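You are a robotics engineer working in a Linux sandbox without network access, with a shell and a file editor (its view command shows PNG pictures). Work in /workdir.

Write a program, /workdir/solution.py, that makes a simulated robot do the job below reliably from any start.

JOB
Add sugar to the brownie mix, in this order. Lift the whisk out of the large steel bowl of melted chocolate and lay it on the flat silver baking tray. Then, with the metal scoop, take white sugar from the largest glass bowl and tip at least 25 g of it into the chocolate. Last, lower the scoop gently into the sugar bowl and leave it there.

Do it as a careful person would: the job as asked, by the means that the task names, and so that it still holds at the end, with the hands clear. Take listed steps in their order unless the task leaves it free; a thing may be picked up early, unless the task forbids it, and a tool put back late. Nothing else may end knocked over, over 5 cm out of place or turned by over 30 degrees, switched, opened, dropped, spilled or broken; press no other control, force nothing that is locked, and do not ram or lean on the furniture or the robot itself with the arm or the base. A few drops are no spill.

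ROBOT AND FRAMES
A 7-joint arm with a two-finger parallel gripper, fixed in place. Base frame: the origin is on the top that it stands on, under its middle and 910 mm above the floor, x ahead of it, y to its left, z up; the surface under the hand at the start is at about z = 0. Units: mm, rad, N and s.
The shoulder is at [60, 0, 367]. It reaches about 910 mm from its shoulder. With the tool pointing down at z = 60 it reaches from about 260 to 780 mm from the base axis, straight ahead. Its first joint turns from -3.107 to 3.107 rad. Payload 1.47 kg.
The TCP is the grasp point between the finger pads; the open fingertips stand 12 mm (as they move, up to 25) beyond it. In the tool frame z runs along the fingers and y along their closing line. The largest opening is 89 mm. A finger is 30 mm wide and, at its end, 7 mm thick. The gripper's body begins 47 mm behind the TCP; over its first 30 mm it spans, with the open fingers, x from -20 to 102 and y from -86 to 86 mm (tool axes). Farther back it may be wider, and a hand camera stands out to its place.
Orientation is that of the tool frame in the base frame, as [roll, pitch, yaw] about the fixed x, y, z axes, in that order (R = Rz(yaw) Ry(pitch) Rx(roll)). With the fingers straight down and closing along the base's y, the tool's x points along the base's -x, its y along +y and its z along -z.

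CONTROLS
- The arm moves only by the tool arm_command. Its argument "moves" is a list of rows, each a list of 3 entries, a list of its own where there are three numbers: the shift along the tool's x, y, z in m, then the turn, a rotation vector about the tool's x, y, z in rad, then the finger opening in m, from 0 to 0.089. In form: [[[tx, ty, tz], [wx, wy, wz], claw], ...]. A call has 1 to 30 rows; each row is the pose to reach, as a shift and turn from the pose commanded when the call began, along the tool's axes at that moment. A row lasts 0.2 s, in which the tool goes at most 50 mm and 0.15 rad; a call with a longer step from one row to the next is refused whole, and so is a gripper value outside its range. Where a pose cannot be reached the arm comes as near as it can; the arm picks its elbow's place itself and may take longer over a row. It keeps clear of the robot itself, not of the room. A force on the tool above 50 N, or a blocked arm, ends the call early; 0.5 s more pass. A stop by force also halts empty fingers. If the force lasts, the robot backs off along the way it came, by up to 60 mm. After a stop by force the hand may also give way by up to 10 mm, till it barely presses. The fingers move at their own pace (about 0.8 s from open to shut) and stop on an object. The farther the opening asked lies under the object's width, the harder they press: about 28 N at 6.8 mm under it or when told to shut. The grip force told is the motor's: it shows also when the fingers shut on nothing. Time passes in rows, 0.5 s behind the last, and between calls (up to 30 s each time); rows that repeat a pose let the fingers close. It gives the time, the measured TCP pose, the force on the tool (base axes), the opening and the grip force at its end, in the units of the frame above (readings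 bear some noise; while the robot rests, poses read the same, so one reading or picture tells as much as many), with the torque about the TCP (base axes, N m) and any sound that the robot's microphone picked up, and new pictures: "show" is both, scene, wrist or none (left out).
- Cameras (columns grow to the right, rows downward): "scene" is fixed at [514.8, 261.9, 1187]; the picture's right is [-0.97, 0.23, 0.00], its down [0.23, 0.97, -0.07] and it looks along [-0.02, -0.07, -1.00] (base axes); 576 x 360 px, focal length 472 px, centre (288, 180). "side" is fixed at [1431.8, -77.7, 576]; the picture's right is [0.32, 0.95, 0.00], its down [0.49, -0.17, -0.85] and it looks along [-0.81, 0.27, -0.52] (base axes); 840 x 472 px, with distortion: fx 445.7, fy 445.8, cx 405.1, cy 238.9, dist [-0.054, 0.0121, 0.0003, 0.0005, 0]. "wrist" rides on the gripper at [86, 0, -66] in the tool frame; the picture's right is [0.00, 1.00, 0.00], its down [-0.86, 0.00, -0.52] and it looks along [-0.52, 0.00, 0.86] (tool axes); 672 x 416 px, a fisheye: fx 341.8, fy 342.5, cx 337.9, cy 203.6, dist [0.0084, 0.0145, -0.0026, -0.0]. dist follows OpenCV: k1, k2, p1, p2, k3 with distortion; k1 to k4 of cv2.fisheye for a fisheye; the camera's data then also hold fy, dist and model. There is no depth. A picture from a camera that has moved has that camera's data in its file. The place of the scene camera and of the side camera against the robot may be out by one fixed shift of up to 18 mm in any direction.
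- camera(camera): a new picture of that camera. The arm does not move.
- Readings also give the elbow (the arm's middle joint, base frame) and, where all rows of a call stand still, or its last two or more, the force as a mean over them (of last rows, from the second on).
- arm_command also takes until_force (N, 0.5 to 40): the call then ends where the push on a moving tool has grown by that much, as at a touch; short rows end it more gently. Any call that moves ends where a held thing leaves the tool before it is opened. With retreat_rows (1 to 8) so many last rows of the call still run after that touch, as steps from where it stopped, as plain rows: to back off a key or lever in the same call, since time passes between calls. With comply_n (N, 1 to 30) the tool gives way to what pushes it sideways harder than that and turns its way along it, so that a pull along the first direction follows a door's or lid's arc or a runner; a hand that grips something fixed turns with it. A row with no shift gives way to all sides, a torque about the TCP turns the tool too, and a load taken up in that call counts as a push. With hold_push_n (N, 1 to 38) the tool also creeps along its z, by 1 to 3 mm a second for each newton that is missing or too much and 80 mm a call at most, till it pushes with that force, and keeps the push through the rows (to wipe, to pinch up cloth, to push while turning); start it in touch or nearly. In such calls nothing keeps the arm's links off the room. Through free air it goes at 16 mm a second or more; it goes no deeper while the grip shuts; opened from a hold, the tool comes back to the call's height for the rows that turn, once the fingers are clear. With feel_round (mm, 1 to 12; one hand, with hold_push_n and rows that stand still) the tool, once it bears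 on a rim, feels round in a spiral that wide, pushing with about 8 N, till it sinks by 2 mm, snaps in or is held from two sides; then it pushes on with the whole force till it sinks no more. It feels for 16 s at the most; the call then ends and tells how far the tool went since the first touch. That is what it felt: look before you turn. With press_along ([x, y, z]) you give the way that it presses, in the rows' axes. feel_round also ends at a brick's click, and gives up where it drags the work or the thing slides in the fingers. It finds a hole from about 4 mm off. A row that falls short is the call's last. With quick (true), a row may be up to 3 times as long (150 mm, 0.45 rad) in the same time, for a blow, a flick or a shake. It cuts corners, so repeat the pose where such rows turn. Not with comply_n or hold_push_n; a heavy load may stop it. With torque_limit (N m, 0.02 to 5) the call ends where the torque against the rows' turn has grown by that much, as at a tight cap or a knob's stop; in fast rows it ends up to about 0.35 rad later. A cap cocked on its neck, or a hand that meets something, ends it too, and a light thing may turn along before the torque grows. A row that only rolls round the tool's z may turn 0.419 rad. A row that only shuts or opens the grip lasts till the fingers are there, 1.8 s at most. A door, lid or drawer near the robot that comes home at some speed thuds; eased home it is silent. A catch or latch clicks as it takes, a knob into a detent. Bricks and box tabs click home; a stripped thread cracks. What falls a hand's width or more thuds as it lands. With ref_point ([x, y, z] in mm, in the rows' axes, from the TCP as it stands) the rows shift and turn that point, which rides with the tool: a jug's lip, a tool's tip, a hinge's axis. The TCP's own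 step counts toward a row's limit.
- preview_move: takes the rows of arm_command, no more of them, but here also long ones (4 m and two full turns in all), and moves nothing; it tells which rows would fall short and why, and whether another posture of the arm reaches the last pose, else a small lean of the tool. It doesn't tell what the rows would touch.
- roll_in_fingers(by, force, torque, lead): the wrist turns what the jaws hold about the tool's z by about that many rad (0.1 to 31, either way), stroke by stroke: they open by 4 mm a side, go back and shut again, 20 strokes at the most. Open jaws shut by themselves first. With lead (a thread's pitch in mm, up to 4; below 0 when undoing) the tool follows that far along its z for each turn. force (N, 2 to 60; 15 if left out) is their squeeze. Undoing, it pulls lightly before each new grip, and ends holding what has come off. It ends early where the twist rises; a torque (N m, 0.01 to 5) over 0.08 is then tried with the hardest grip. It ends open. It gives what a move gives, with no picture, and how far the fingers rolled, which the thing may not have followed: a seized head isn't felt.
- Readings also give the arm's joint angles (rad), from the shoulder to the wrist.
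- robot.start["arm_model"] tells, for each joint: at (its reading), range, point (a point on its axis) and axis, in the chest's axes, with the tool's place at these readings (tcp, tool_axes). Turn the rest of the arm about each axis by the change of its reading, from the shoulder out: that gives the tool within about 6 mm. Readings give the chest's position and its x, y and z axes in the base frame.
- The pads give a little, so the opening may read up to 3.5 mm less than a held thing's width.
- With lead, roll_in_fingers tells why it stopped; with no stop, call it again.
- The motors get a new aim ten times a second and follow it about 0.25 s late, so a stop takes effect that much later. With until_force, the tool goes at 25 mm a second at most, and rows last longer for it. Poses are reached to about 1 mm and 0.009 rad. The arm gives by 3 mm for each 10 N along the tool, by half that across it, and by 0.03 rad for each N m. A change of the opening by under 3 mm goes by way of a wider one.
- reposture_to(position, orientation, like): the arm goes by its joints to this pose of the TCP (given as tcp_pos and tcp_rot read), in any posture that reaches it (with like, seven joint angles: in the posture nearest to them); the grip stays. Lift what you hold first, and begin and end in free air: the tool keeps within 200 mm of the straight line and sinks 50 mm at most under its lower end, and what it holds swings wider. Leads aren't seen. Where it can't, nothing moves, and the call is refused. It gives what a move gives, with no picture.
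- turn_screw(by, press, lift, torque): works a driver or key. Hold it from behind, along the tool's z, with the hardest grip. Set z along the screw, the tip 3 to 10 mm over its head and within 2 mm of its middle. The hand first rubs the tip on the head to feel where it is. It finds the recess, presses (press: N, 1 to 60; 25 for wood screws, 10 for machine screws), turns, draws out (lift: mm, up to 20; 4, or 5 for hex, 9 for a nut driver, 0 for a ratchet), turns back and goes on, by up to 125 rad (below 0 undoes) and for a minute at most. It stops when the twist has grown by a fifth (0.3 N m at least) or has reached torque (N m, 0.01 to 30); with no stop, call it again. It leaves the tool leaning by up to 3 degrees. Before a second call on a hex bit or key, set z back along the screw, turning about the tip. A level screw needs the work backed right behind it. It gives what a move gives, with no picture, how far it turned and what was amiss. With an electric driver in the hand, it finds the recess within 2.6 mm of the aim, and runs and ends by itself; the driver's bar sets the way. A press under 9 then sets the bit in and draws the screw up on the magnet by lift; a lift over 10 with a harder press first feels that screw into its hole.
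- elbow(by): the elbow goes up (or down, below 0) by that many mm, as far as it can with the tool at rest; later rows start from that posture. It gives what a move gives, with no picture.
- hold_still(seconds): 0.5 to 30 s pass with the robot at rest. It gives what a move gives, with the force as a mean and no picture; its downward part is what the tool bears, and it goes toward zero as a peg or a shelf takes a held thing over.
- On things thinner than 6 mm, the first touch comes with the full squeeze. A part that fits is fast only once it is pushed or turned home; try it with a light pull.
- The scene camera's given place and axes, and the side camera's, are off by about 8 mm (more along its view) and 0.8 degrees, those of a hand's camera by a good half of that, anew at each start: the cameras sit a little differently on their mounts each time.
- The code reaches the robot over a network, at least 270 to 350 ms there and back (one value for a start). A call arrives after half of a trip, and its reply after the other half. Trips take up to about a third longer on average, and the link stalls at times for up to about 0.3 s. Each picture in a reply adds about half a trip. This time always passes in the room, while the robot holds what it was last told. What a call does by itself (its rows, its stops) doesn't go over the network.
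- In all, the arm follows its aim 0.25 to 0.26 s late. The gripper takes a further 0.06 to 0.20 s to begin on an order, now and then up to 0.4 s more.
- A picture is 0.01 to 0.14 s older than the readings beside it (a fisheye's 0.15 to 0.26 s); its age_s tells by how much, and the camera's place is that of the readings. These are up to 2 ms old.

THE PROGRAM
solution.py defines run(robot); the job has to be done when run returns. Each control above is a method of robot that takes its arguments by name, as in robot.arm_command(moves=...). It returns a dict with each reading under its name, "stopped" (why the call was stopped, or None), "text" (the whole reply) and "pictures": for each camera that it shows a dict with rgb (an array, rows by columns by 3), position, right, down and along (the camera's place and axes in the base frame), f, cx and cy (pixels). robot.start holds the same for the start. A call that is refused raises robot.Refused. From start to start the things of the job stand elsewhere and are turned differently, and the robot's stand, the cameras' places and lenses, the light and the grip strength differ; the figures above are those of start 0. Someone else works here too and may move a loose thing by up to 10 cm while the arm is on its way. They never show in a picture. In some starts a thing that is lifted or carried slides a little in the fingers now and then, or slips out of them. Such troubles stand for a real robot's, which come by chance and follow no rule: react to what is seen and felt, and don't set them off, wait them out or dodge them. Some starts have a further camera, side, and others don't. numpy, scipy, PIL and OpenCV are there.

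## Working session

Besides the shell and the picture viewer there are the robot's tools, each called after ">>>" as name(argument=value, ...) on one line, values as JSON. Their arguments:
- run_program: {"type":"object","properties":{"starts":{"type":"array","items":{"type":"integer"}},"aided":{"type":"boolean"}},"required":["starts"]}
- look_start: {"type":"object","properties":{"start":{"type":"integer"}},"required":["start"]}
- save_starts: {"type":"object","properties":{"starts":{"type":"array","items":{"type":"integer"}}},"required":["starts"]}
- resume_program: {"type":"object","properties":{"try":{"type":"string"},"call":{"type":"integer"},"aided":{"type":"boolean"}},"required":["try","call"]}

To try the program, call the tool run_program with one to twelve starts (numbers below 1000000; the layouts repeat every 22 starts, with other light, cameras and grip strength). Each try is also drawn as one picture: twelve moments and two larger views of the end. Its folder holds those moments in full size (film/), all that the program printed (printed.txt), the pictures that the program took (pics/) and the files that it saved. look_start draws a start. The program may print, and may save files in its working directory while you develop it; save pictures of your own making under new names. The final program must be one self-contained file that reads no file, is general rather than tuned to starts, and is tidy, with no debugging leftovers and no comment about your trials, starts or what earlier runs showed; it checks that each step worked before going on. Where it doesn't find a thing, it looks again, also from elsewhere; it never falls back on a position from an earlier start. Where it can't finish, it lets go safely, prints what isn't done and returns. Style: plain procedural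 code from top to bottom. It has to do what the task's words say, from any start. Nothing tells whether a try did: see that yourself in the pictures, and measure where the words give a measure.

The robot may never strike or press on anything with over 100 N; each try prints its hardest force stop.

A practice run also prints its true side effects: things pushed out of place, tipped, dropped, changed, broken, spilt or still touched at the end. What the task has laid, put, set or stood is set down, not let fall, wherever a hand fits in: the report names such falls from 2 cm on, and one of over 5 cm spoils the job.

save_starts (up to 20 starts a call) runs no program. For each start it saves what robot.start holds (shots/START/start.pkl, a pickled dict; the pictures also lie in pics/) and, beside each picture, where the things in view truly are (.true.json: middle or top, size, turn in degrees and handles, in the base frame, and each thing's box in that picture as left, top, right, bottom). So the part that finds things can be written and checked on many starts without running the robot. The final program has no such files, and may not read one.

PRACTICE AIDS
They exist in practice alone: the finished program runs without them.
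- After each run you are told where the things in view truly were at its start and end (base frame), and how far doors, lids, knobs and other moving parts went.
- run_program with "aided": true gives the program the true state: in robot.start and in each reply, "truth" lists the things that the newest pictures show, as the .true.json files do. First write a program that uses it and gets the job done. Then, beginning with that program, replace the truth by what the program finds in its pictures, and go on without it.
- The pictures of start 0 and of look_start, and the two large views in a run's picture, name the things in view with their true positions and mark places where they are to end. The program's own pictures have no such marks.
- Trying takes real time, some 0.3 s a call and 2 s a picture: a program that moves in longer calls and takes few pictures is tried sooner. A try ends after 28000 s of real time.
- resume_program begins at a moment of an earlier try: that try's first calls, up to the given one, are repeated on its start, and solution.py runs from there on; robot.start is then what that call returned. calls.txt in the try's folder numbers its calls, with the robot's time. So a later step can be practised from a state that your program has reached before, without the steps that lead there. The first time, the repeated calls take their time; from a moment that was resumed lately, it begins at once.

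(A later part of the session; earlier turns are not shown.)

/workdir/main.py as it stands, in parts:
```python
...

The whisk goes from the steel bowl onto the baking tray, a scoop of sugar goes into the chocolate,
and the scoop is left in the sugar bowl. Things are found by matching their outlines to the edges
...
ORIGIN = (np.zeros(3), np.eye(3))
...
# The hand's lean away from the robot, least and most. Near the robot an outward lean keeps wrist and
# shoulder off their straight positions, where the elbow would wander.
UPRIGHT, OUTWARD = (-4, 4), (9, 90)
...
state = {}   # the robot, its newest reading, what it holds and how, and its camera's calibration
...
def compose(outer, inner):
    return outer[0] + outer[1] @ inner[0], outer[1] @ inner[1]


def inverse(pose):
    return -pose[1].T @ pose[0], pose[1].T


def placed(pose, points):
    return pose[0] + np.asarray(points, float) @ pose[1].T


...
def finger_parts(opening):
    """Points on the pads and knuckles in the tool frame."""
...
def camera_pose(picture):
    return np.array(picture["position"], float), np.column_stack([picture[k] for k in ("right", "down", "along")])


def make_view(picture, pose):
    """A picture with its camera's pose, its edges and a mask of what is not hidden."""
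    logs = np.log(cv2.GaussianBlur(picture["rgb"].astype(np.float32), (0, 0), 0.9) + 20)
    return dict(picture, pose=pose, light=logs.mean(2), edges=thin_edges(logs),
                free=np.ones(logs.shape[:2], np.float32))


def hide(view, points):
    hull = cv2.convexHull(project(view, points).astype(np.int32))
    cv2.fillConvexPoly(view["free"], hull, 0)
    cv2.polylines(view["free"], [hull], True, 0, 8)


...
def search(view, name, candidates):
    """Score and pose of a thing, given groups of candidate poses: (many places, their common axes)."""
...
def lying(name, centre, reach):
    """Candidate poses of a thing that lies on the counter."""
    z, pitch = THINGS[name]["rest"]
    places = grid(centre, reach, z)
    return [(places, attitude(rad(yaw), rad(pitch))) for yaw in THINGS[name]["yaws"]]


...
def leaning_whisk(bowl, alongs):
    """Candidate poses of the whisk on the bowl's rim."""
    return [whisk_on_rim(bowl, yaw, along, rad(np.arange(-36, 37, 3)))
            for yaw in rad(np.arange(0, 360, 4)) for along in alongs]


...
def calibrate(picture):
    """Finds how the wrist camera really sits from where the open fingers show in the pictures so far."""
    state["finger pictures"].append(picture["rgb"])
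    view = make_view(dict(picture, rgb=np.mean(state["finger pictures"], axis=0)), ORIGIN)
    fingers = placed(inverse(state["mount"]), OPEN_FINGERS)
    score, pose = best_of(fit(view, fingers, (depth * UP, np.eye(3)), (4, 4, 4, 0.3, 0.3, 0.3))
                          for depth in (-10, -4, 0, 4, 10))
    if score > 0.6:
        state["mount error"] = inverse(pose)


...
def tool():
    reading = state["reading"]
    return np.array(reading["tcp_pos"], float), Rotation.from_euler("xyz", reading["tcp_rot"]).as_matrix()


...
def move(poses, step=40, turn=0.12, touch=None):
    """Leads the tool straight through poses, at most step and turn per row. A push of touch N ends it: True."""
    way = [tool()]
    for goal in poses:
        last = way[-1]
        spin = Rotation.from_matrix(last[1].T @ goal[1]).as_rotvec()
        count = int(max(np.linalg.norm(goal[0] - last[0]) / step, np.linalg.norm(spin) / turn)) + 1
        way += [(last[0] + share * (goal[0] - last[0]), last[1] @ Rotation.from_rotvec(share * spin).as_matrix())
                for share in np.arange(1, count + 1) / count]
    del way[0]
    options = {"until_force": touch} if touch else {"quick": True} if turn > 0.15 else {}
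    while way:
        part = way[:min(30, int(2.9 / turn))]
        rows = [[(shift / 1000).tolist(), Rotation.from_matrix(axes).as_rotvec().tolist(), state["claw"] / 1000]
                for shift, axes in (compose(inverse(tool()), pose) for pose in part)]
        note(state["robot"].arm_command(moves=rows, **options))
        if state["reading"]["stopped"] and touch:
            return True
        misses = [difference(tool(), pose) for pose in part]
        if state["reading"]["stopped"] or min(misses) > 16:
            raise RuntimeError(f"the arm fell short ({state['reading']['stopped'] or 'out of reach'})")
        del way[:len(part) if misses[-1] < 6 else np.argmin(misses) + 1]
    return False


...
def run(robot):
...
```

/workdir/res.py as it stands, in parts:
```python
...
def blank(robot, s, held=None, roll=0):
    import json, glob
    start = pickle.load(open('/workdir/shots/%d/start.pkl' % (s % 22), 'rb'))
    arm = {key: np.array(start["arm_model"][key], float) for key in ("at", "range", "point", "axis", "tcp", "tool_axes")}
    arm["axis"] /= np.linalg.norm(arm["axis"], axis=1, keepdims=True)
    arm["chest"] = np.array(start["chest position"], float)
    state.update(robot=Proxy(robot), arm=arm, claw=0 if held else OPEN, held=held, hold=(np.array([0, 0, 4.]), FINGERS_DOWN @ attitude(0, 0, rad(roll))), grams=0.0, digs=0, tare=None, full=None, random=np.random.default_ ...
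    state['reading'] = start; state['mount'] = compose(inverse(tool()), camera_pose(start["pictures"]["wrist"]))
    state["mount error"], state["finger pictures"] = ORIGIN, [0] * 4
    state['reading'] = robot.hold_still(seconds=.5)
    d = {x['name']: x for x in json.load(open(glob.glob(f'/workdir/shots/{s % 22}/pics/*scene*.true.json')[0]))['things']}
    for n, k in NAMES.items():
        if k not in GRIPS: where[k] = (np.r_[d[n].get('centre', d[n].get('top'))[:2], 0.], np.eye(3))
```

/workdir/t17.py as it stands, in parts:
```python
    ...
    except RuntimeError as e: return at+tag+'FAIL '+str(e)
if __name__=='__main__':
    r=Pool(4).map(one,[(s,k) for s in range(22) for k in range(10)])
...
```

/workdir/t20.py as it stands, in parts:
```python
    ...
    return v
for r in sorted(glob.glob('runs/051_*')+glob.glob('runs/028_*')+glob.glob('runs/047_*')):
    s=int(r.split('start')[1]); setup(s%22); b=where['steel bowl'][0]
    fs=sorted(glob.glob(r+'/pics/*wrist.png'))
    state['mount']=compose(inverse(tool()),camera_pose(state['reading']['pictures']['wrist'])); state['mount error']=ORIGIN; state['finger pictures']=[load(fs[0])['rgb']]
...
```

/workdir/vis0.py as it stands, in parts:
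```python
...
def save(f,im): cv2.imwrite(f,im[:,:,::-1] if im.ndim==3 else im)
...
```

View /workdir/o25.png

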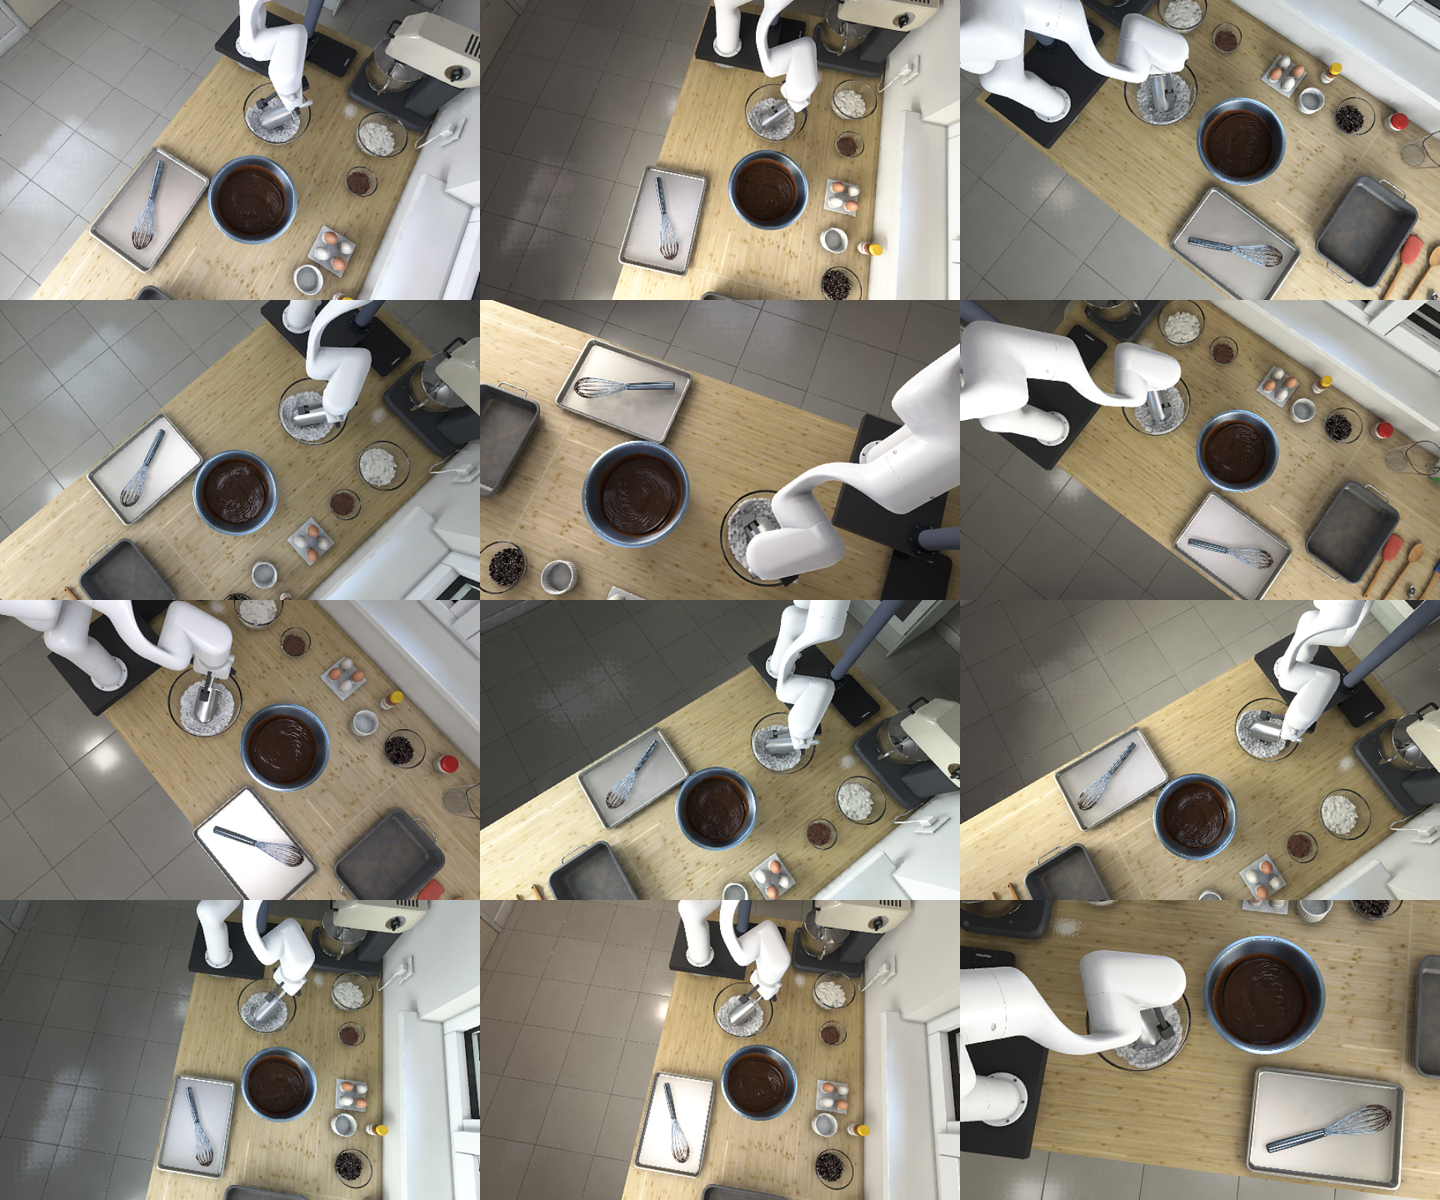

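View /workdir/runs/057_start134/film.png

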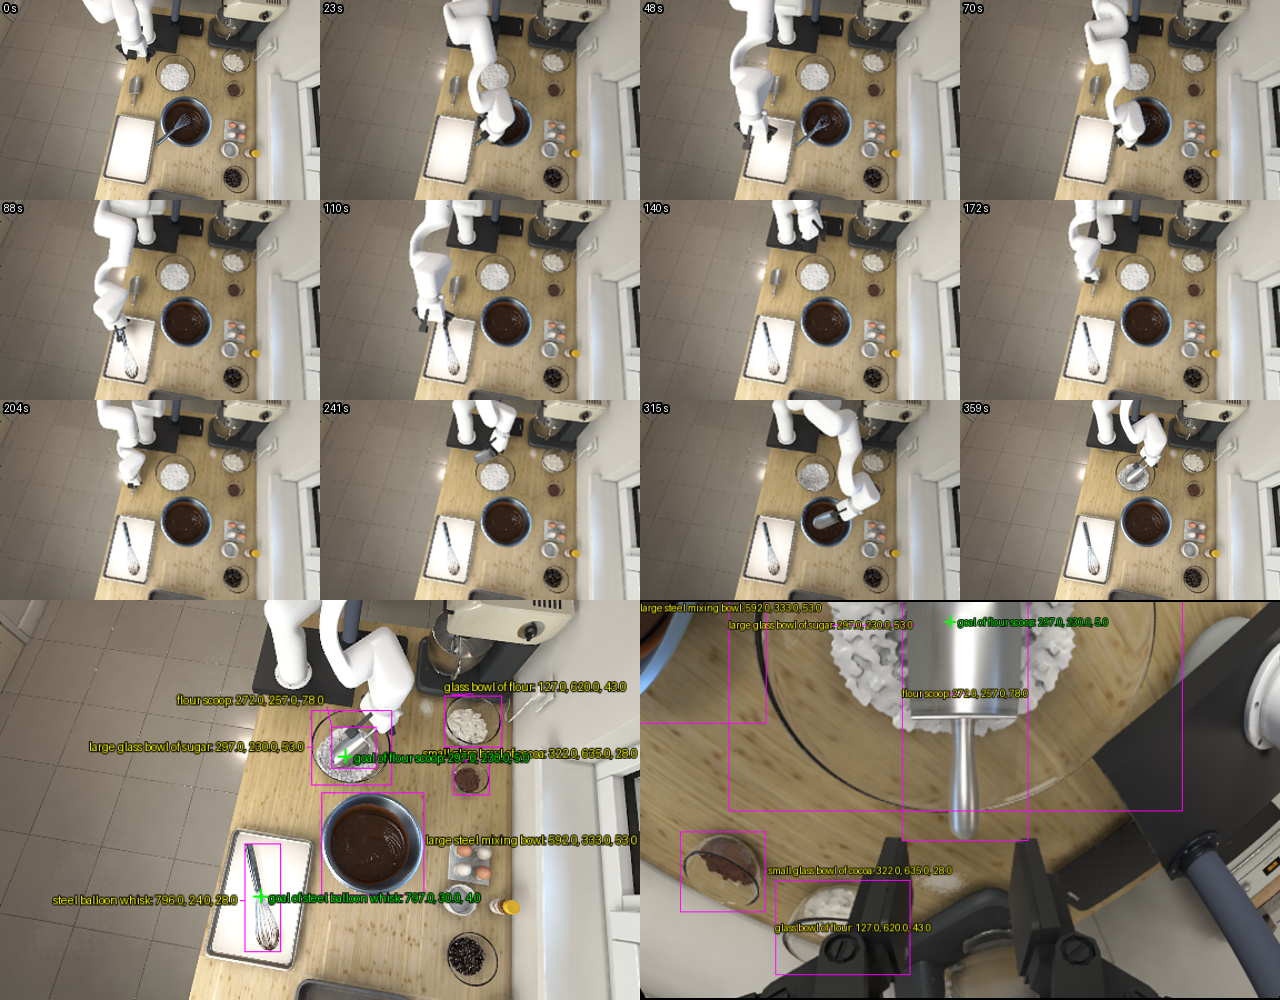

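>>> run_program(starts=[136,137,138,139,140,141,142,143,144,145,146,147])

```text
start 136: the program ran to its end; ended at 236 s after 93 calls; force stops 0; side effects: none; picture: runs/062_start136/film.png
truly, at the start (base frame, mm): steel balloon whisk middle [696.0, 251.0, 90.0], turned 140.0 degrees; baking sheet top [850.0, 2.0, 4.0], turned 0.0 degrees; flour scoop middle [428.0, -21.0, 21.0], turned 0.0 degrees; large glass bowl of sugar middle [288.0, 235.0, 53.0], turned 84.0 degrees; large steel mixing bowl middle [645.0, 305.0, 53.0], turned 0.0 degrees; sugar bowl top [288.0, 235.0, 5.0], turned 84.0 degrees; small glass bowl of cocoa middle [375.0, 607.0, 28.0], turned 0.0 degrees
truly, at the end (base frame, mm): steel balloon whisk middle [851.0, 1.0, 29.0], turned 26.0 degrees; baking sheet top [850.0, 2.0, 4.0], turned 0.0 degrees; flour scoop middle [265.0, 264.0, 75.0], turned 136.0 degrees; large glass bowl of sugar middle [288.0, 235.0, 53.0], turned 84.0 degrees; large steel mixing bowl middle [645.0, 305.0, 53.0], turned 0.0 degrees; sugar bowl top [288.0, 235.0, 5.0], turned 84.0 degrees; glass bowl of flour middle [180.0, 592.0, 43.0], turned 0.0 degrees; small glass bowl of cocoa middle [375.0, 607.0, 28.0], turned 0.0 degrees
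truly, parts that move: right bench cupboard door turns from 0 (shut) to 108 (open) degrees: 0 at the start, 0 to 0 on the way, 0 at the end; left bench cupboard door turns from 0 (shut) to 108 (open) degrees: 0 at the start, 0 to 0 on the way, 0 at the end; top left bench unit drawer slides from 0 (shut) to 475 (open) mm: 0 at the start, 0 to 0 on the way, 0 at the end; stand mixer beater turns from 0 (shut) to 180 (open) degrees: 0 at the start, 0 to 0 on the way, 0 at the end
Done: about 47 g of sugar went into the chocolate.

start 137: the program ran to its end; ended at 246 s after 95 calls; force stops 0; side effects: none; picture: runs/062_start137/film.png
truly, at the start (base frame, mm): steel balloon whisk middle [696.0, 230.0, 90.0], turned 140.0 degrees; baking sheet top [850.0, -19.0, 4.0], turned 0.0 degrees; flour scoop middle [400.0, -2.0, 21.0], turned -1.0 degrees; large glass bowl of sugar middle [284.0, 262.0, 53.0], turned 65.0 degrees; large steel mixing bowl middle [645.0, 284.0, 53.0], turned 0.0 degrees; sugar bowl top [284.0, 262.0, 5.0], turned 65.0 degrees; glass bowl of flour middle [180.0, 571.0, 43.0], turned 0.0 degrees; stand mixer speed dial middle [-47.0, 690.0, 288.0], turned to 0.0 degrees (shut 0.0, open 120.0)
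truly, at the end (base frame, mm): steel balloon whisk middle [843.0, -22.0, 29.0], turned 26.0 degrees; baking sheet top [850.0, -19.0, 4.0], turned 0.0 degrees; flour scoop middle [257.0, 289.0, 79.0], turned 139.0 degrees; large glass bowl of sugar middle [284.0, 262.0, 53.0], turned 65.0 degrees; large steel mixing bowl middle [645.0, 284.0, 53.0], turned 0.0 degrees; sugar bowl top [284.0, 262.0, 5.0], turned 65.0 degrees; glass bowl of flour middle [180.0, 571.0, 43.0], turned 0.0 degrees; small glass bowl of cocoa middle [375.0, 586.0, 28.0], turned 0.0 degrees; stand mixer beater middle [-120.0, 535.0, 131.0], turned to 0.0 degrees (shut 0.0, open 180.0); mixer bowl middle [-102.0, 535.0, 116.0], turned 0.0 degrees
truly, parts that move: stand mixer speed dial turns from 0 (shut) to 120 (open) degrees: 0 at the start, 0 to 0 on the way, 0 at the end; right bench cupboard door turns from 0 (shut) to 108 (open) degrees: 0 at the start, 0 to 0 on the way, 0 at the end; left bench cupboard door turns from 0 (shut) to 108 (open) degrees: 0 at the start, 0 to 0 on the way, 0 at the end; top left bench unit drawer slides from 0 (shut) to 475 (open) mm: 0 at the start, 0 to 0 on the way, 0 at the end; stand mixer beater turns from 0 (shut) to 180 (open) degrees: 0 at the start, 0 to 0 on the way, 0 at the end; stand mixer head turns from 0 (shut) to 50 (open) degrees: -0 at the start, -0 to -0 on the way, -0 at the end; kitchen scale tare button slides from 0 (shut) to 2 (open) mm: -0 at the start, -0 to -0 on the way, -0 at the end
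Done: about 78 g of sugar went into the chocolate.

start 138: the program ran to its end; ended at 243 s after 93 calls; force stops 0; side effects: none; picture: runs/062_start138/film.png
truly, at the start (base frame, mm): steel balloon whisk middle [696.0, 302.0, 90.0], turned 140.0 degrees; baking sheet top [850.0, 53.0, 4.0], turned 0.0 degrees; flour scoop middle [449.0, 62.0, 21.0], turned 27.0 degrees; large glass bowl of sugar middle [292.0, 325.0, 53.0], turned 8.0 degrees; large steel mixing bowl middle [645.0, 356.0, 53.0], turned 0.0 degrees; sugar bowl top [292.0, 325.0, 5.0], turned 8.0 degrees
truly, at the end (base frame, mm): steel balloon whisk middle [855.0, 41.0, 28.0], turned 24.0 degrees; baking sheet top [850.0, 53.0, 4.0], turned 0.0 degrees; flour scoop middle [265.0, 351.0, 78.0], turned 144.0 degrees; large glass bowl of sugar middle [292.0, 325.0, 53.0], turned 8.0 degrees; large steel mixing bowl middle [645.0, 356.0, 53.0], turned 0.0 degrees; sugar bowl top [292.0, 325.0, 5.0], turned 8.0 degrees; glass bowl of flour middle [180.0, 643.0, 43.0], turned 0.0 degrees; small glass bowl of cocoa middle [375.0, 658.0, 28.0], turned 0.0 degrees; egg middle [560.0, 631.0, 39.0], turned -1.0 degrees
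truly, parts that move: right bench cupboard door turns from 0 (shut) to 108 (open) degrees: 0 at the start, 0 to 0 on the way, 0 at the end; stand mixer beater turns from 0 (shut) to 180 (open) degrees: 0 at the start, 0 to 0 on the way, 0 at the end; stand mixer speed dial turns from 0 (shut) to 120 (open) degrees: 0 at the start, 0 to 0 on the way, 0 at the end; stand mixer head turns from 0 (shut) to 50 (open) degrees: -0 at the start, -0 to -0 on the way, -0 at the end; top left bench unit drawer slides from 0 (shut) to 475 (open) mm: 0 at the start, 0 to 0 on the way, 0 at the end; kitchen scale tare button slides from 0 (shut) to 2 (open) mm: -0 at the start, -0 to -0 on the way, -0 at the end
Done: about 58 g of sugar went into the chocolate.

start 139: the program ran to its end; ended at 241 s after 93 calls; force stops 0; side effects: none; picture: runs/062_start139/film.png
truly, at the start (base frame, mm): steel balloon whisk middle [721.0, 279.0, 90.0], turned 140.0 degrees; baking sheet top [874.0, 30.0, 4.0], turned 0.0 degrees; flour scoop middle [500.0, -50.0, 21.0], turned 179.0 degrees; large glass bowl of sugar middle [353.0, 220.0, 53.0], turned 176.0 degrees; large steel mixing bowl middle [670.0, 333.0, 53.0], turned 0.0 degrees; sugar bowl top [353.0, 220.0, 5.0], turned 176.0 degrees
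truly, at the end (base frame, mm): steel balloon whisk middle [877.0, 21.0, 28.0], turned 24.0 degrees; baking sheet top [874.0, 30.0, 4.0], turned 0.0 degrees; flour scoop middle [333.0, 255.0, 78.0], turned 126.0 degrees; large glass bowl of sugar middle [353.0, 220.0, 53.0], turned 176.0 degrees; large steel mixing bowl middle [670.0, 333.0, 53.0], turned 0.0 degrees; sugar bowl top [353.0, 220.0, 5.0], turned 176.0 degrees; small glass bowl of cocoa middle [399.0, 635.0, 28.0], turned 0.0 degrees; glass bowl of flour middle [204.0, 620.0, 43.0], turned 0.0 degrees
truly, parts that move: right bench cupboard door turns from 0 (shut) to 108 (open) degrees: 0 at the start, 0 to 0 on the way, 0 at the end; top left bench unit drawer slides from 0 (shut) to 475 (open) mm: 0 at the start, 0 to 0 on the way, 0 at the end; left bench cupboard door turns from 0 (shut) to 108 (open) degrees: 0 at the start, 0 to 0 on the way, 0 at the end; stand mixer beater turns from 0 (shut) to 180 (open) degrees: 0 at the start, 0 to 0 on the way, 0 at the end
Done: about 51 g of sugar went into the chocolate.

start 140: the program ran to its end; ended at 243 s after 93 calls; force stops 0; side effects: none; picture: runs/062_start140/film.png
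truly, at the start (base frame, mm): steel balloon whisk middle [734.0, 229.0, 90.0], turned 140.0 degrees; baking sheet top [888.0, -20.0, 4.0], turned 0.0 degrees; flour scoop middle [435.0, -99.0, 21.0], turned -158.0 degrees; large glass bowl of sugar middle [320.0, 206.0, 53.0], turned 21.0 degrees; large steel mixing bowl middle [683.0, 283.0, 53.0], turned 0.0 degrees; sugar bowl top [320.0, 206.0, 5.0], turned 21.0 degrees
truly, at the end (base frame, mm): steel balloon whisk middle [891.0, -34.0, 28.0], turned 23.0 degrees; baking sheet top [888.0, -20.0, 4.0], turned 0.0 degrees; flour scoop middle [296.0, 236.0, 79.0], turned 128.0 degrees; large glass bowl of sugar middle [320.0, 206.0, 53.0], turned 21.0 degrees; large steel mixing bowl middle [683.0, 283.0, 53.0], turned 0.0 degrees; sugar bowl top [320.0, 206.0, 5.0], turned 21.0 degrees; glass bowl of flour middle [218.0, 570.0, 43.0], turned 0.0 degrees; small glass bowl of cocoa middle [413.0, 585.0, 28.0], turned 0.0 degrees
truly, parts that move: right bench cupboard door turns from 0 (shut) to 108 (open) degrees: 0 at the start, 0 to 0 on the way, 0 at the end; top left bench unit drawer slides from 0 (shut) to 475 (open) mm: 0 at the start, 0 to 0 on the way, 0 at the end; left bench cupboard door turns from 0 (shut) to 108 (open) degrees: 0 at the start, 0 to 0 on the way, 0 at the end
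Done: about 66 g of sugar went into the chocolate.

start 141: the program ran to its end; ended at 286 s after 112 calls; force stops 0; side effects: none; picture: runs/062_start141/film.png
truly, at the start (base frame, mm): steel balloon whisk middle [718.0, 229.0, 90.0], turned 140.0 degrees; baking sheet top [871.0, -20.0, 4.0], turned 0.0 degrees; flour scoop middle [415.0, -20.0, 21.0], turned -11.0 degrees; large glass bowl of sugar middle [301.0, 244.0, 53.0], turned 66.0 degrees; large steel mixing bowl middle [667.0, 283.0, 53.0], turned 0.0 degrees; sugar bowl top [301.0, 244.0, 5.0], turned 66.0 degrees
truly, at the end (base frame, mm): steel balloon whisk middle [879.0, -22.0, 29.0], turned 25.0 degrees; baking sheet top [871.0, -20.0, 4.0], turned 0.0 degrees; flour scoop middle [278.0, 268.0, 77.0], turned 135.0 degrees; large glass bowl of sugar middle [301.0, 244.0, 53.0], turned 66.0 degrees; large steel mixing bowl middle [667.0, 283.0, 53.0], turned 0.0 degrees; sugar bowl top [301.0, 244.0, 5.0], turned 66.0 degrees; glass bowl of flour middle [201.0, 570.0, 43.0], turned 0.0 degrees; small glass bowl of cocoa middle [396.0, 585.0, 28.0], turned 0.0 degrees; stand mixer beater middle [-70.0, 485.0, 131.0], turned to 0.0 degrees (shut 0.0, open 180.0); mixer bowl middle [-52.0, 485.0, 116.0], turned 0.0 degrees; stand mixer speed dial middle [3.0, 640.0, 288.0], turned to 0.0 degrees (shut 0.0, open 120.0); stand mixer head middle [-70.0, 566.0, 286.0], turned to -0.0 degrees (shut 0.0, open 50.0); kitchen scale middle [-100.0, 230.0, 9.0], turned 0.0 degrees
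truly, parts that move: right bench cupboard door turns from 0 (shut) to 108 (open) degrees: 0 at the start, 0 to 0 on the way, 0 at the end; top left bench unit drawer slides from 0 (shut) to 475 (open) mm: 0 at the start, 0 to 0 on the way, 0 at the end; left bench cupboard door turns from 0 (shut) to 108 (open) degrees: 0 at the start, 0 to 0 on the way, 0 at the end; stand mixer beater turns from 0 (shut) to 180 (open) degrees: 0 at the start, 0 to 0 on the way, 0 at the end; stand mixer head turns from 0 (shut) to 50 (open) degrees: -0 at the start, -0 to -0 on the way, -0 at the end; stand mixer speed dial turns from 0 (shut) to 120 (open) degrees: 0 at the start, 0 to 0 on the way, 0 at the end
Trouble: the scoop is not in the fingers
Done: about 67 g of sugar went into the chocolate.

start 142: the program ran to its end; ended at 230 s after 93 calls; force stops 0; side effects: none; picture: runs/062_start142/film.png
truly, at the start (base frame, mm): steel balloon whisk middle [696.0, 248.0, 90.0], turned 140.0 degrees; baking sheet top [850.0, -1.0, 4.0], turned 0.0 degrees; flour scoop middle [403.0, 70.0, 21.0], turned -177.0 degrees; large glass bowl of sugar middle [288.0, 269.0, 53.0], turned 90.0 degrees; large steel mixing bowl middle [645.0, 302.0, 53.0], turned 0.0 degrees; sugar bowl top [288.0, 269.0, 5.0], turned 90.0 degrees
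truly, at the end (base frame, mm): steel balloon whisk middle [846.0, -1.0, 29.0], turned 26.0 degrees; baking sheet top [850.0, -1.0, 4.0], turned 0.0 degrees; flour scoop middle [262.0, 298.0, 78.0], turned 139.0 degrees; large glass bowl of sugar middle [288.0, 269.0, 53.0], turned 90.0 degrees; large steel mixing bowl middle [645.0, 302.0, 53.0], turned 0.0 degrees; sugar bowl top [288.0, 269.0, 5.0], turned 90.0 degrees; glass bowl of flour middle [180.0, 589.0, 43.0], turned 0.0 degrees; small glass bowl of cocoa middle [375.0, 604.0, 28.0], turned 0.0 degrees
truly, parts that move: right bench cupboard door turns from 0 (shut) to 108 (open) degrees: 0 at the start, 0 to 0 on the way, 0 at the end; top left bench unit drawer slides from 0 (shut) to 475 (open) mm: 0 at the start, 0 to 0 on the way, 0 at the end; second left bench unit drawer slides from 0 (shut) to 475 (open) mm: 0 at the start, 0 to 0 on the way, 0 at the end; stand mixer beater turns from 0 (shut) to 180 (open) degrees: 0 at the start, 0 to 0 on the way, 0 at the end; stand mixer head turns from 0 (shut) to 50 (open) degrees: -0 at the start, -0 to -0 on the way, -0 at the end; stand mixer speed dial turns from 0 (shut) to 120 (open) degrees: 0 at the start, 0 to 0 on the way, 0 at the end
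Done: about 57 g of sugar went into the chocolate.

start 143: the program ran to its end; ended at 280 s after 112 calls; force stops 0; side effects: none; picture: runs/062_start143/film.png
truly, at the start (base frame, mm): steel balloon whisk middle [746.0, 200.0, 90.0], turned 140.0 degrees; baking sheet top [900.0, -49.0, 4.0], turned 0.0 degrees; flour scoop middle [520.0, -92.0, 21.0], turned 8.0 degrees; large glass bowl of sugar middle [310.0, 184.0, 53.0], turned -55.0 degrees; large steel mixing bowl middle [695.0, 254.0, 53.0], turned 0.0 degrees; sugar bowl top [310.0, 184.0, 5.0], turned -55.0 degrees; small glass bowl of cocoa middle [425.0, 556.0, 28.0], turned 0.0 degrees
truly, at the end (base frame, mm): steel balloon whisk middle [898.0, -57.0, 28.0], turned 23.0 degrees; baking sheet top [900.0, -49.0, 4.0], turned 0.0 degrees; flour scoop middle [291.0, 218.0, 78.0], turned 127.0 degrees; large glass bowl of sugar middle [310.0, 184.0, 53.0], turned -55.0 degrees; large steel mixing bowl middle [695.0, 254.0, 53.0], turned 0.0 degrees; sugar bowl top [310.0, 184.0, 5.0], turned -55.0 degrees; glass bowl of flour middle [230.0, 541.0, 43.0], turned 0.0 degrees; small glass bowl of cocoa middle [425.0, 556.0, 28.0], turned 0.0 degrees
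truly, parts that move: right bench cupboard door turns from 0 (shut) to 108 (open) degrees: 0 at the start, 0 to 0 on the way, 0 at the end; left bench cupboard door turns from 0 (shut) to 108 (open) degrees: 0 at the start, 0 to 0 on the way, 0 at the end; stand mixer beater turns from 0 (shut) to 180 (open) degrees: 0 at the start, 0 to 0 on the way, 0 at the end; top left bench unit drawer slides from 0 (shut) to 475 (open) mm: 0 at the start, 0 to 0 on the way, 0 at the end; stand mixer head turns from 0 (shut) to 50 (open) degrees: -0 at the start, -0 to -0 on the way, -0 at the end
Trouble: the scoop is not in the fingers
Done: about 60 g of sugar went into the chocolate.

start 144: the program ran to its end; ended at 233 s after 90 calls; force stops 0; side effects: none; picture: runs/062_start144/film.png
truly, at the start (base frame, mm): steel balloon whisk middle [723.0, 279.0, 90.0], turned 140.0 degrees; baking sheet top [876.0, 30.0, 4.0], turned 0.0 degrees; flour scoop middle [476.0, -29.0, 21.0], turned 96.0 degrees; large glass bowl of sugar middle [373.0, 289.0, 53.0], turned 180.0 degrees; large steel mixing bowl middle [672.0, 333.0, 53.0], turned 0.0 degrees; sugar bowl top [373.0, 289.0, 5.0], turned 180.0 degrees
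truly, at the end (base frame, mm): steel balloon whisk middle [878.0, 19.0, 28.0], turned 23.0 degrees; baking sheet top [876.0, 30.0, 4.0], turned 0.0 degrees; flour scoop middle [351.0, 323.0, 78.0], turned 132.0 degrees; large glass bowl of sugar middle [373.0, 289.0, 53.0], turned 180.0 degrees; large steel mixing bowl middle [672.0, 333.0, 53.0], turned 0.0 degrees; sugar bowl top [373.0, 289.0, 5.0], turned 180.0 degrees; small glass bowl of cocoa middle [401.0, 635.0, 28.0], turned 0.0 degrees; glass bowl of flour middle [206.0, 620.0, 43.0], turned 0.0 degrees; egg middle [560.0, 631.0, 39.0], turned -1.0 degrees; egg middle [620.0, 631.0, 39.0], turned 1.0 degrees; egg middle [560.0, 690.0, 39.0], turned 0.0 degrees
Done: about 56 g of sugar went into the chocolate.

start 145: the program ran to its end; ended at 261 s after 109 calls; force stops 0; side effects: none; picture: runs/062_start145/film.png
truly, at the start (base frame, mm): steel balloon whisk middle [643.0, 229.0, 90.0], turned 140.0 degrees; baking sheet top [797.0, -20.0, 4.0], turned 0.0 degrees; flour scoop middle [419.0, -87.0, 21.0], turned 74.0 degrees; large glass bowl of sugar middle [274.0, 215.0, 53.0], turned -76.0 degrees; large steel mixing bowl middle [592.0, 283.0, 53.0], turned 0.0 degrees; sugar bowl top [274.0, 215.0, 5.0], turned -76.0 degrees; stand mixer speed dial middle [-47.0, 640.0, 288.0], turned to 0.0 degrees (shut 0.0, open 120.0); glass bowl of flour middle [127.0, 570.0, 43.0], turned 0.0 degrees; small glass bowl of cocoa middle [322.0, 585.0, 28.0], turned 0.0 degrees; stand mixer head middle [-120.0, 566.0, 286.0], turned to -0.0 degrees (shut 0.0, open 50.0); stand mixer plug middle [65.0, 738.0, 180.0], turned 0.0 degrees; stand mixer beater middle [-120.0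, 485.0, 131.0], turned to 0.0 degrees (shut 0.0, open 180.0); mixer bowl middle [-102.0, 485.0, 116.0], turned 0.0 degrees
truly, at the end (base frame, mm): steel balloon whisk middle [789.0, -19.0, 29.0], turned 26.0 degrees; baking sheet top [797.0, -20.0, 4.0], turned 0.0 degrees; flour scoop middle [249.0, 246.0, 78.0], turned 135.0 degrees; large glass bowl of sugar middle [274.0, 215.0, 53.0], turned -76.0 degrees; large steel mixing bowl middle [592.0, 283.0, 53.0], turned 0.0 degrees; sugar bowl top [274.0, 215.0, 5.0], turned -76.0 degrees; small glass bowl of cocoa middle [322.0, 585.0, 28.0], turned 0.0 degrees; glass bowl of flour middle [127.0, 570.0, 43.0], turned 0.0 degrees
truly, parts that move: stand mixer speed dial turns from 0 (shut) to 120 (open) degrees: 0 at the start, 0 to 0 on the way, 0 at the end; stand mixer head turns from 0 (shut) to 50 (open) degrees: -0 at the start, -0 to -0 on the way, -0 at the end; stand mixer beater turns from 0 (shut) to 180 (open) degrees: 0 at the start, 0 to 0 on the way, 0 at the end; left bench cupboard door turns from 0 (shut) to 108 (open) degrees: 0 at the start, 0 to 0 on the way, 0 at the end; top left bench unit drawer slides from 0 (shut) to 475 (open) mm: 0 at the start, 0 to 0 on the way, 0 at the end
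Trouble: the scoop is no longer where it was
Done: about 74 g of sugar went into the chocolate.

start 146: the program ran to its end; ended at 273 s after 103 calls; force stops 0; side effects: none; picture: runs/062_start146/film.png
truly, at the start (base frame, mm): steel balloon whisk middle [648.0, 279.0, 90.0], turned 140.0 degrees; baking sheet top [802.0, 30.0, 4.0], turned 0.0 degrees; flour scoop middle [331.0, -36.0, 21.0], turned -52.0 degrees; large glass bowl of sugar middle [272.0, 243.0, 53.0], turned -93.0 degrees; large steel mixing bowl middle [597.0, 333.0, 53.0], turned 0.0 degrees; sugar bowl top [272.0, 243.0, 5.0], turned -93.0 degrees; stand mixer speed dial middle [-47.0, 690.0, 288.0], turned to 0.0 degrees (shut 0.0, open 120.0); glass bowl of flour middle [132.0, 620.0, 43.0], turned 0.0 degrees; stand mixer head middle [-120.0, 616.0, 286.0], turned to -0.0 degrees (shut 0.0, open 50.0)
truly, at the end (base frame, mm): steel balloon whisk middle [802.0, 28.0, 29.0], turned 26.0 degrees; baking sheet top [802.0, 30.0, 4.0], turned 0.0 degrees; flour scoop middle [248.0, 269.0, 78.0], turned 138.0 degrees; large glass bowl of sugar middle [272.0, 243.0, 53.0], turned -93.0 degrees; large steel mixing bowl middle [597.0, 333.0, 53.0], turned 0.0 degrees; sugar bowl top [272.0, 243.0, 5.0], turned -93.0 degrees; glass bowl of flour middle [132.0, 620.0, 43.0], turned 0.0 degrees; small glass bowl of cocoa middle [327.0, 635.0, 28.0], turned 0.0 degrees
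truly, parts that move: stand mixer speed dial turns from 0 (shut) to 120 (open) degrees: 0 at the start, 0 to 0 on the way, 0 at the end; stand mixer head turns from 0 (shut) to 50 (open) degrees: -0 at the start, -0 to -0 on the way, -0 at the end; right bench cupboard door turns from 0 (shut) to 108 (open) degrees: 0 at the start, 0 to 0 on the way, 0 at the end; top left bench unit drawer slides from 0 (shut) to 475 (open) mm: 0 at the start, 0 to 0 on the way, 0 at the end; left bench cupboard door turns from 0 (shut) to 108 (open) degrees: 0 at the start, 0 to 0 on the way, 0 at the end; stand mixer beater turns from 0 (shut) to 180 (open) degrees: 0 at the start, 0 to 0 on the way, 0 at the end
Done: about 52 g of sugar went into the chocolate.

start 147: the program ran to its end; ended at 245 s after 98 calls; force stops 0; side effects: none; picture: runs/062_start147/film.png
truly, at the start (base frame, mm): steel balloon whisk middle [696.0, 245.0, 90.0], turned 140.0 degrees; baking sheet top [845.0, -66.0, 4.0], turned 2.0 degrees; flour scoop middle [373.0, 3.0, 21.0], turned -179.0 degrees; large glass bowl of sugar middle [329.0, 269.0, 53.0], turned 177.0 degrees; large steel mixing bowl middle [645.0, 299.0, 53.0], turned 0.0 degrees; sugar bowl top [329.0, 269.0, 5.0], turned 177.0 degrees
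truly, at the end (base frame, mm): steel balloon whisk middle [848.0, -67.0, 29.0], turned 28.0 degrees; baking sheet top [845.0, -66.0, 4.0], turned 2.0 degrees; flour scoop middle [304.0, 296.0, 78.0], turned 134.0 degrees; large glass bowl of sugar middle [329.0, 269.0, 53.0], turned 177.0 degrees; large steel mixing bowl middle [645.0, 299.0, 53.0], turned 0.0 degrees; sugar bowl top [329.0, 269.0, 5.0], turned 177.0 degrees; small glass bowl of cocoa middle [375.0, 601.0, 28.0], turned 0.0 degrees; glass bowl of flour middle [180.0, 586.0, 43.0], turned 0.0 degrees; egg middle [560.0, 581.0, 39.0], turned -1.0 degrees; egg middle [620.0, 581.0, 39.0], turned 1.0 degrees
truly, parts that move: right bench cupboard door turns from 0 (shut) to 108 (open) degrees: 0 at the start, 0 to 0 on the way, 0 at the end; top left bench unit drawer slides from 0 (shut) to 475 (open) mm: 0 at the start, 0 to 0 on the way, 0 at the end; stand mixer beater turns from 0 (shut) to 180 (open) degrees: 0 at the start, 0 to 0 on the way, 0 at the end; stand mixer speed dial turns from 0 (shut) to 120 (open) degrees: 0 at the start, 0 to 0 on the way, 0 at the end; stand mixer head turns from 0 (shut) to 50 (open) degrees: -0 at the start, -0 to -0 on the way, -0 at the end
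Done: about 63 g of sugar went into the chocolate.
```

```bash
cd /workdir; python - <<'EOF'
from PIL import Image
import numpy as np, os
ims=[]
for s in range(136,148):
    d=f'runs/062_start{s}/film/'
    ims.append(np.array(Image.open(d+sorted(os.listdir(d))[-1]).convert('RGB').resize((416,260))))
Image.fromarray(np.vstack([np.hstack(ims[i:i+3]) for i in range(0,12,3)])).save('o26.png')
EOF
for s in 146 136; do awk '{printf "%s", substr($4,1,1)=="c"?"c":(substr($4,1,1)=="a"?"a":(substr($4,1,1)=="r"?"R":"_"))}' runs/062_start$s/calls.txt; echo; done
```

```text
RcRcRcRccRcRccRcRcRacacacaaa_acaaaaaaaRcRcRcRcRaacacacaaacaRacac_caccaaaa_cac_caccaa_a_cacaRacaccaaaaac
RcRcRcRcRacacacaaa_acaaaaaaaRcRcRcRcRaacacacaaacaRacac_caccaaaa_cac_caccaa_a_cacaRacaccaaaaac
```

View /workdir/o26.png

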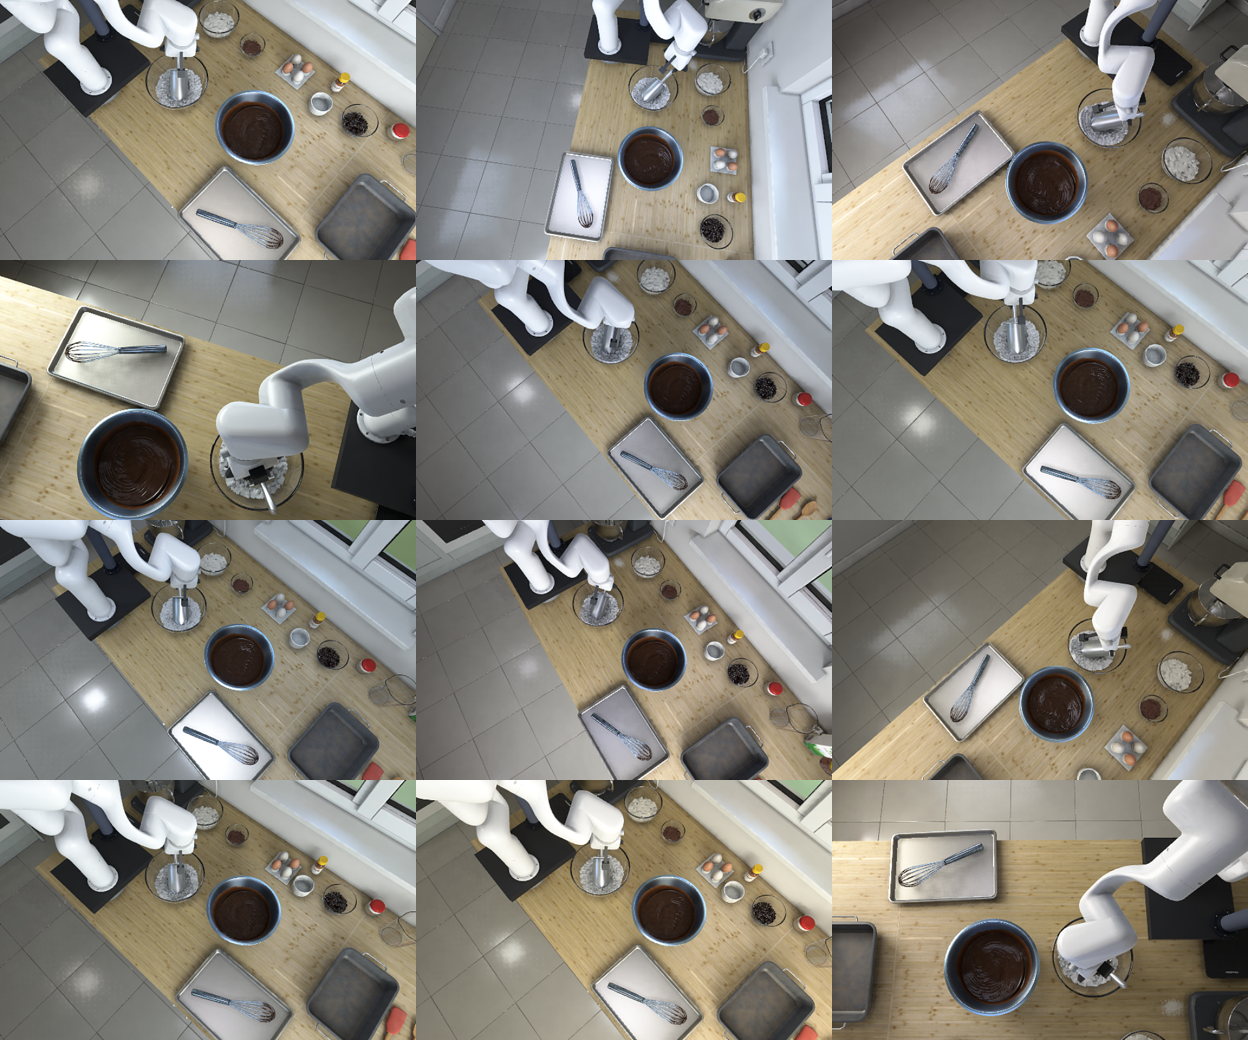

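```bash
cd /workdir; cat runs/062_start146/pics/000_wrist.json | tr -d '\n ' | cut -c1-500; echo; cat > t23.py <<'EOF'
import sys, json, glob, pickle, os
from PIL import Image
from main import *
from multiprocessing import Pool
def load(f):
    p = json.load(open(f[:-4] + '.json')); p['rgb'] = np.array(Image.open(f).convert('RGB')); return p
def one(run):
    s = int(run.split('start')[1])
    state['random'] = np.random.default_rng(0)
    st = pickle.load(open(f'shots/{s%22}/start.pkl', 'rb')); state['reading'] = st
    state['mount'] = compose(inverse(tool()), camera_pose(st['pictures']['wrist']))
    d = {x['name']: x for x in json.load(open(glob.glob(f'shots/{s % 22}/pics/*scene*.true.json')[0]))['things']}
    bowl = np.r_[d['large steel mixing bowl']['centre'][:2], 0.]; w = np.array(d['steel balloon whisk']['centre'])
    files = sorted(glob.glob(run + '/pics/*wrist.png'))
    calls = [l.split()[3] for l in open(run + '/calls.txt')]
    n = [c for c in calls[:calls.index('arm_command')]].count('camera')
    state['mount error'], state['finger pictures'] = ORIGIN, [load(files[0])['rgb']]
    out = []
    for i, f in enumerate(files[1:n+1]):
        p = load(f)
        if np.linalg.norm(np.array(p['position'])[2] - 470) > 30: continue
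        if len(state['finger pictures']) < 4: calibrate(p)
        if i < 1: continue
        view = make_view(p, compose(camera_pose(p), state['mount error']))
        view['tool'] = compose(camera_pose(p), inverse(state['mount']))
        for part in finger_parts(88.5): hide(view, placed(view['tool'], part))
        b = search(view, 'steel bowl', lying('steel bowl', bowl, 30))[1][0]
        if i == 1: B = b; continue
        sc, pose = search(view, 'whisk', leaning_whisk(B, range(-10, 61, 7)))
        s2, p2 = search(view, 'whisk', lying('whisk', np.array(p['position']), 280))
        out.append('%.2f(e%.0f; lying %.2f)' % (sc, np.linalg.norm(placed(pose, [115,0,0]) - w), s2))
    return run[5:] + ' ' + ' '.join(out)
if __name__ == '__main__':
    runs = sorted(glob.glob('runs/051_*') + glob.glob('runs/057_*') + glob.glob('runs/062_*'))
    with Pool(os.cpu_count()) as P:
        for r in P.imap(one, runs): print(r)
EOF
nproc; time python t23.py
```

```text
{"position":[133.0,352.4,442.3],"right":[-0.0003,1.0,-0.0012],"down":[0.856,0.0008,0.517],"along":[0.517,-0.0008,-0.856],"f":341.8,"cx":337.9,"cy":203.6,"fy":342.5,"dist":[0.0084,0.0145,-0.0026,-0.0],"model":"fisheye","age_s":0.225}

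2
051_start112 0.58(e5; lying 0.55) 0.56(e3; lying 0.60)
051_start113 0.53(e2; lying 0.57) 0.53(e5; lying 0.57)
051_start114 0.60(e3; lying 0.61) 0.66(e1; lying 0.63)
051_start115 0.64(e3; lying 0.61) 0.55(e1; lying 0.48)
051_start116 0.60(e3; lying 0.59) 0.68(e2; lying 0.55)
051_start117 0.65(e3; lying 0.60) 0.70(e1; lying 0.52)
051_start118 0.60(e3; lying 0.58) 0.53(e5; lying 0.61)
051_start119 0.55(e3; lying 0.49) 0.55(e4; lying 0.62)
051_start120 0.59(e4; lying 0.57) 0.56(e2; lying 0.59)
051_start121 0.63(e3; lying 0.61) 0.72(e3; lying 0.60)
051_start122 0.60(e6; lying 0.56) 0.64(e2; lying 0.55)
051_start123 0.61(e4; lying 0.59) 0.57(e1; lying 0.58)
057_start124 0.57(e3; lying 0.53) 0.52(e2; lying 0.60)
057_start125 0.71(e2; lying 0.55) 0.72(e2; lying 0.66)
057_start126 0.56(e3; lying 0.60) 0.57(e2; lying 0.64)
057_start127 0.59(e2; lying 0.56) 0.54(e3; lying 0.51)
057_start128 0.66(e0; lying 0.52) 0.61(e3; lying 0.59)
057_start129 0.53(e4; lying 0.60) 0.56(e0; lying 0.60)
057_start130 0.55(e1; lying 0.56) 0.48(e3; lying 0.57)
057_start131 0.58(e3; lying 0.58) 0.56(e1; lying 0.61)
057_start132 0.55(e3; lying 0.59) 0.50(e3; lying 0.58)
057_start133 0.52(e3; lying 0.54) 0.54(e1; lying 0.59)
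057_start134 0.56(e2; lying 0.59) 0.55(e2; lying 0.60)
057_start135 0.55(e3; lying 0.52) 0.57(e3; lying 0.63)
062_start136 0.56(e4; lying 0.57) 0.48(e5; lying 0.59)
062_start137 0.58(e4; lying 0.52) 0.57(e1; lying 0.60)
062_start138 0.53(e4; lying 0.61) 0.57(e1; lying 0.60)
062_start139 0.60(e4; lying 0.54) 0.59(e2; lying 0.49)
062_start140 0.62(e6; lying 0.59) 0.61(e4; lying 0.59)
062_start141 0.59(e5; lying 0.57) 0.56(e4; lying 0.62)
062_start142 0.63(e1; lying 0.59) 0.62(e2; lying 0.64)
062_start143 0.62(e4; lying 0.55) 0.60(e3; lying 0.62)
062_start144 0.60(e2; lying 0.55) 0.58(e2; lying 0.59)
062_start145 0.55(e2; lying 0.49) 0.56(e2; lying 0.64)
062_start146 0.58(e3; lying 0.48) 0.47(e6; lying 0.64) 0.26(e130; lying 0.47) 0.74(e34; lying 0.56) 0.61(e6; lying 0.64) 0.61(e4; lying 0.65)
062_start147 0.73(e4; lying 0.67) 0.72(e4; lying 0.67)
real	1m50.474s
user	3m29.454s
sys	0m1.356s
```

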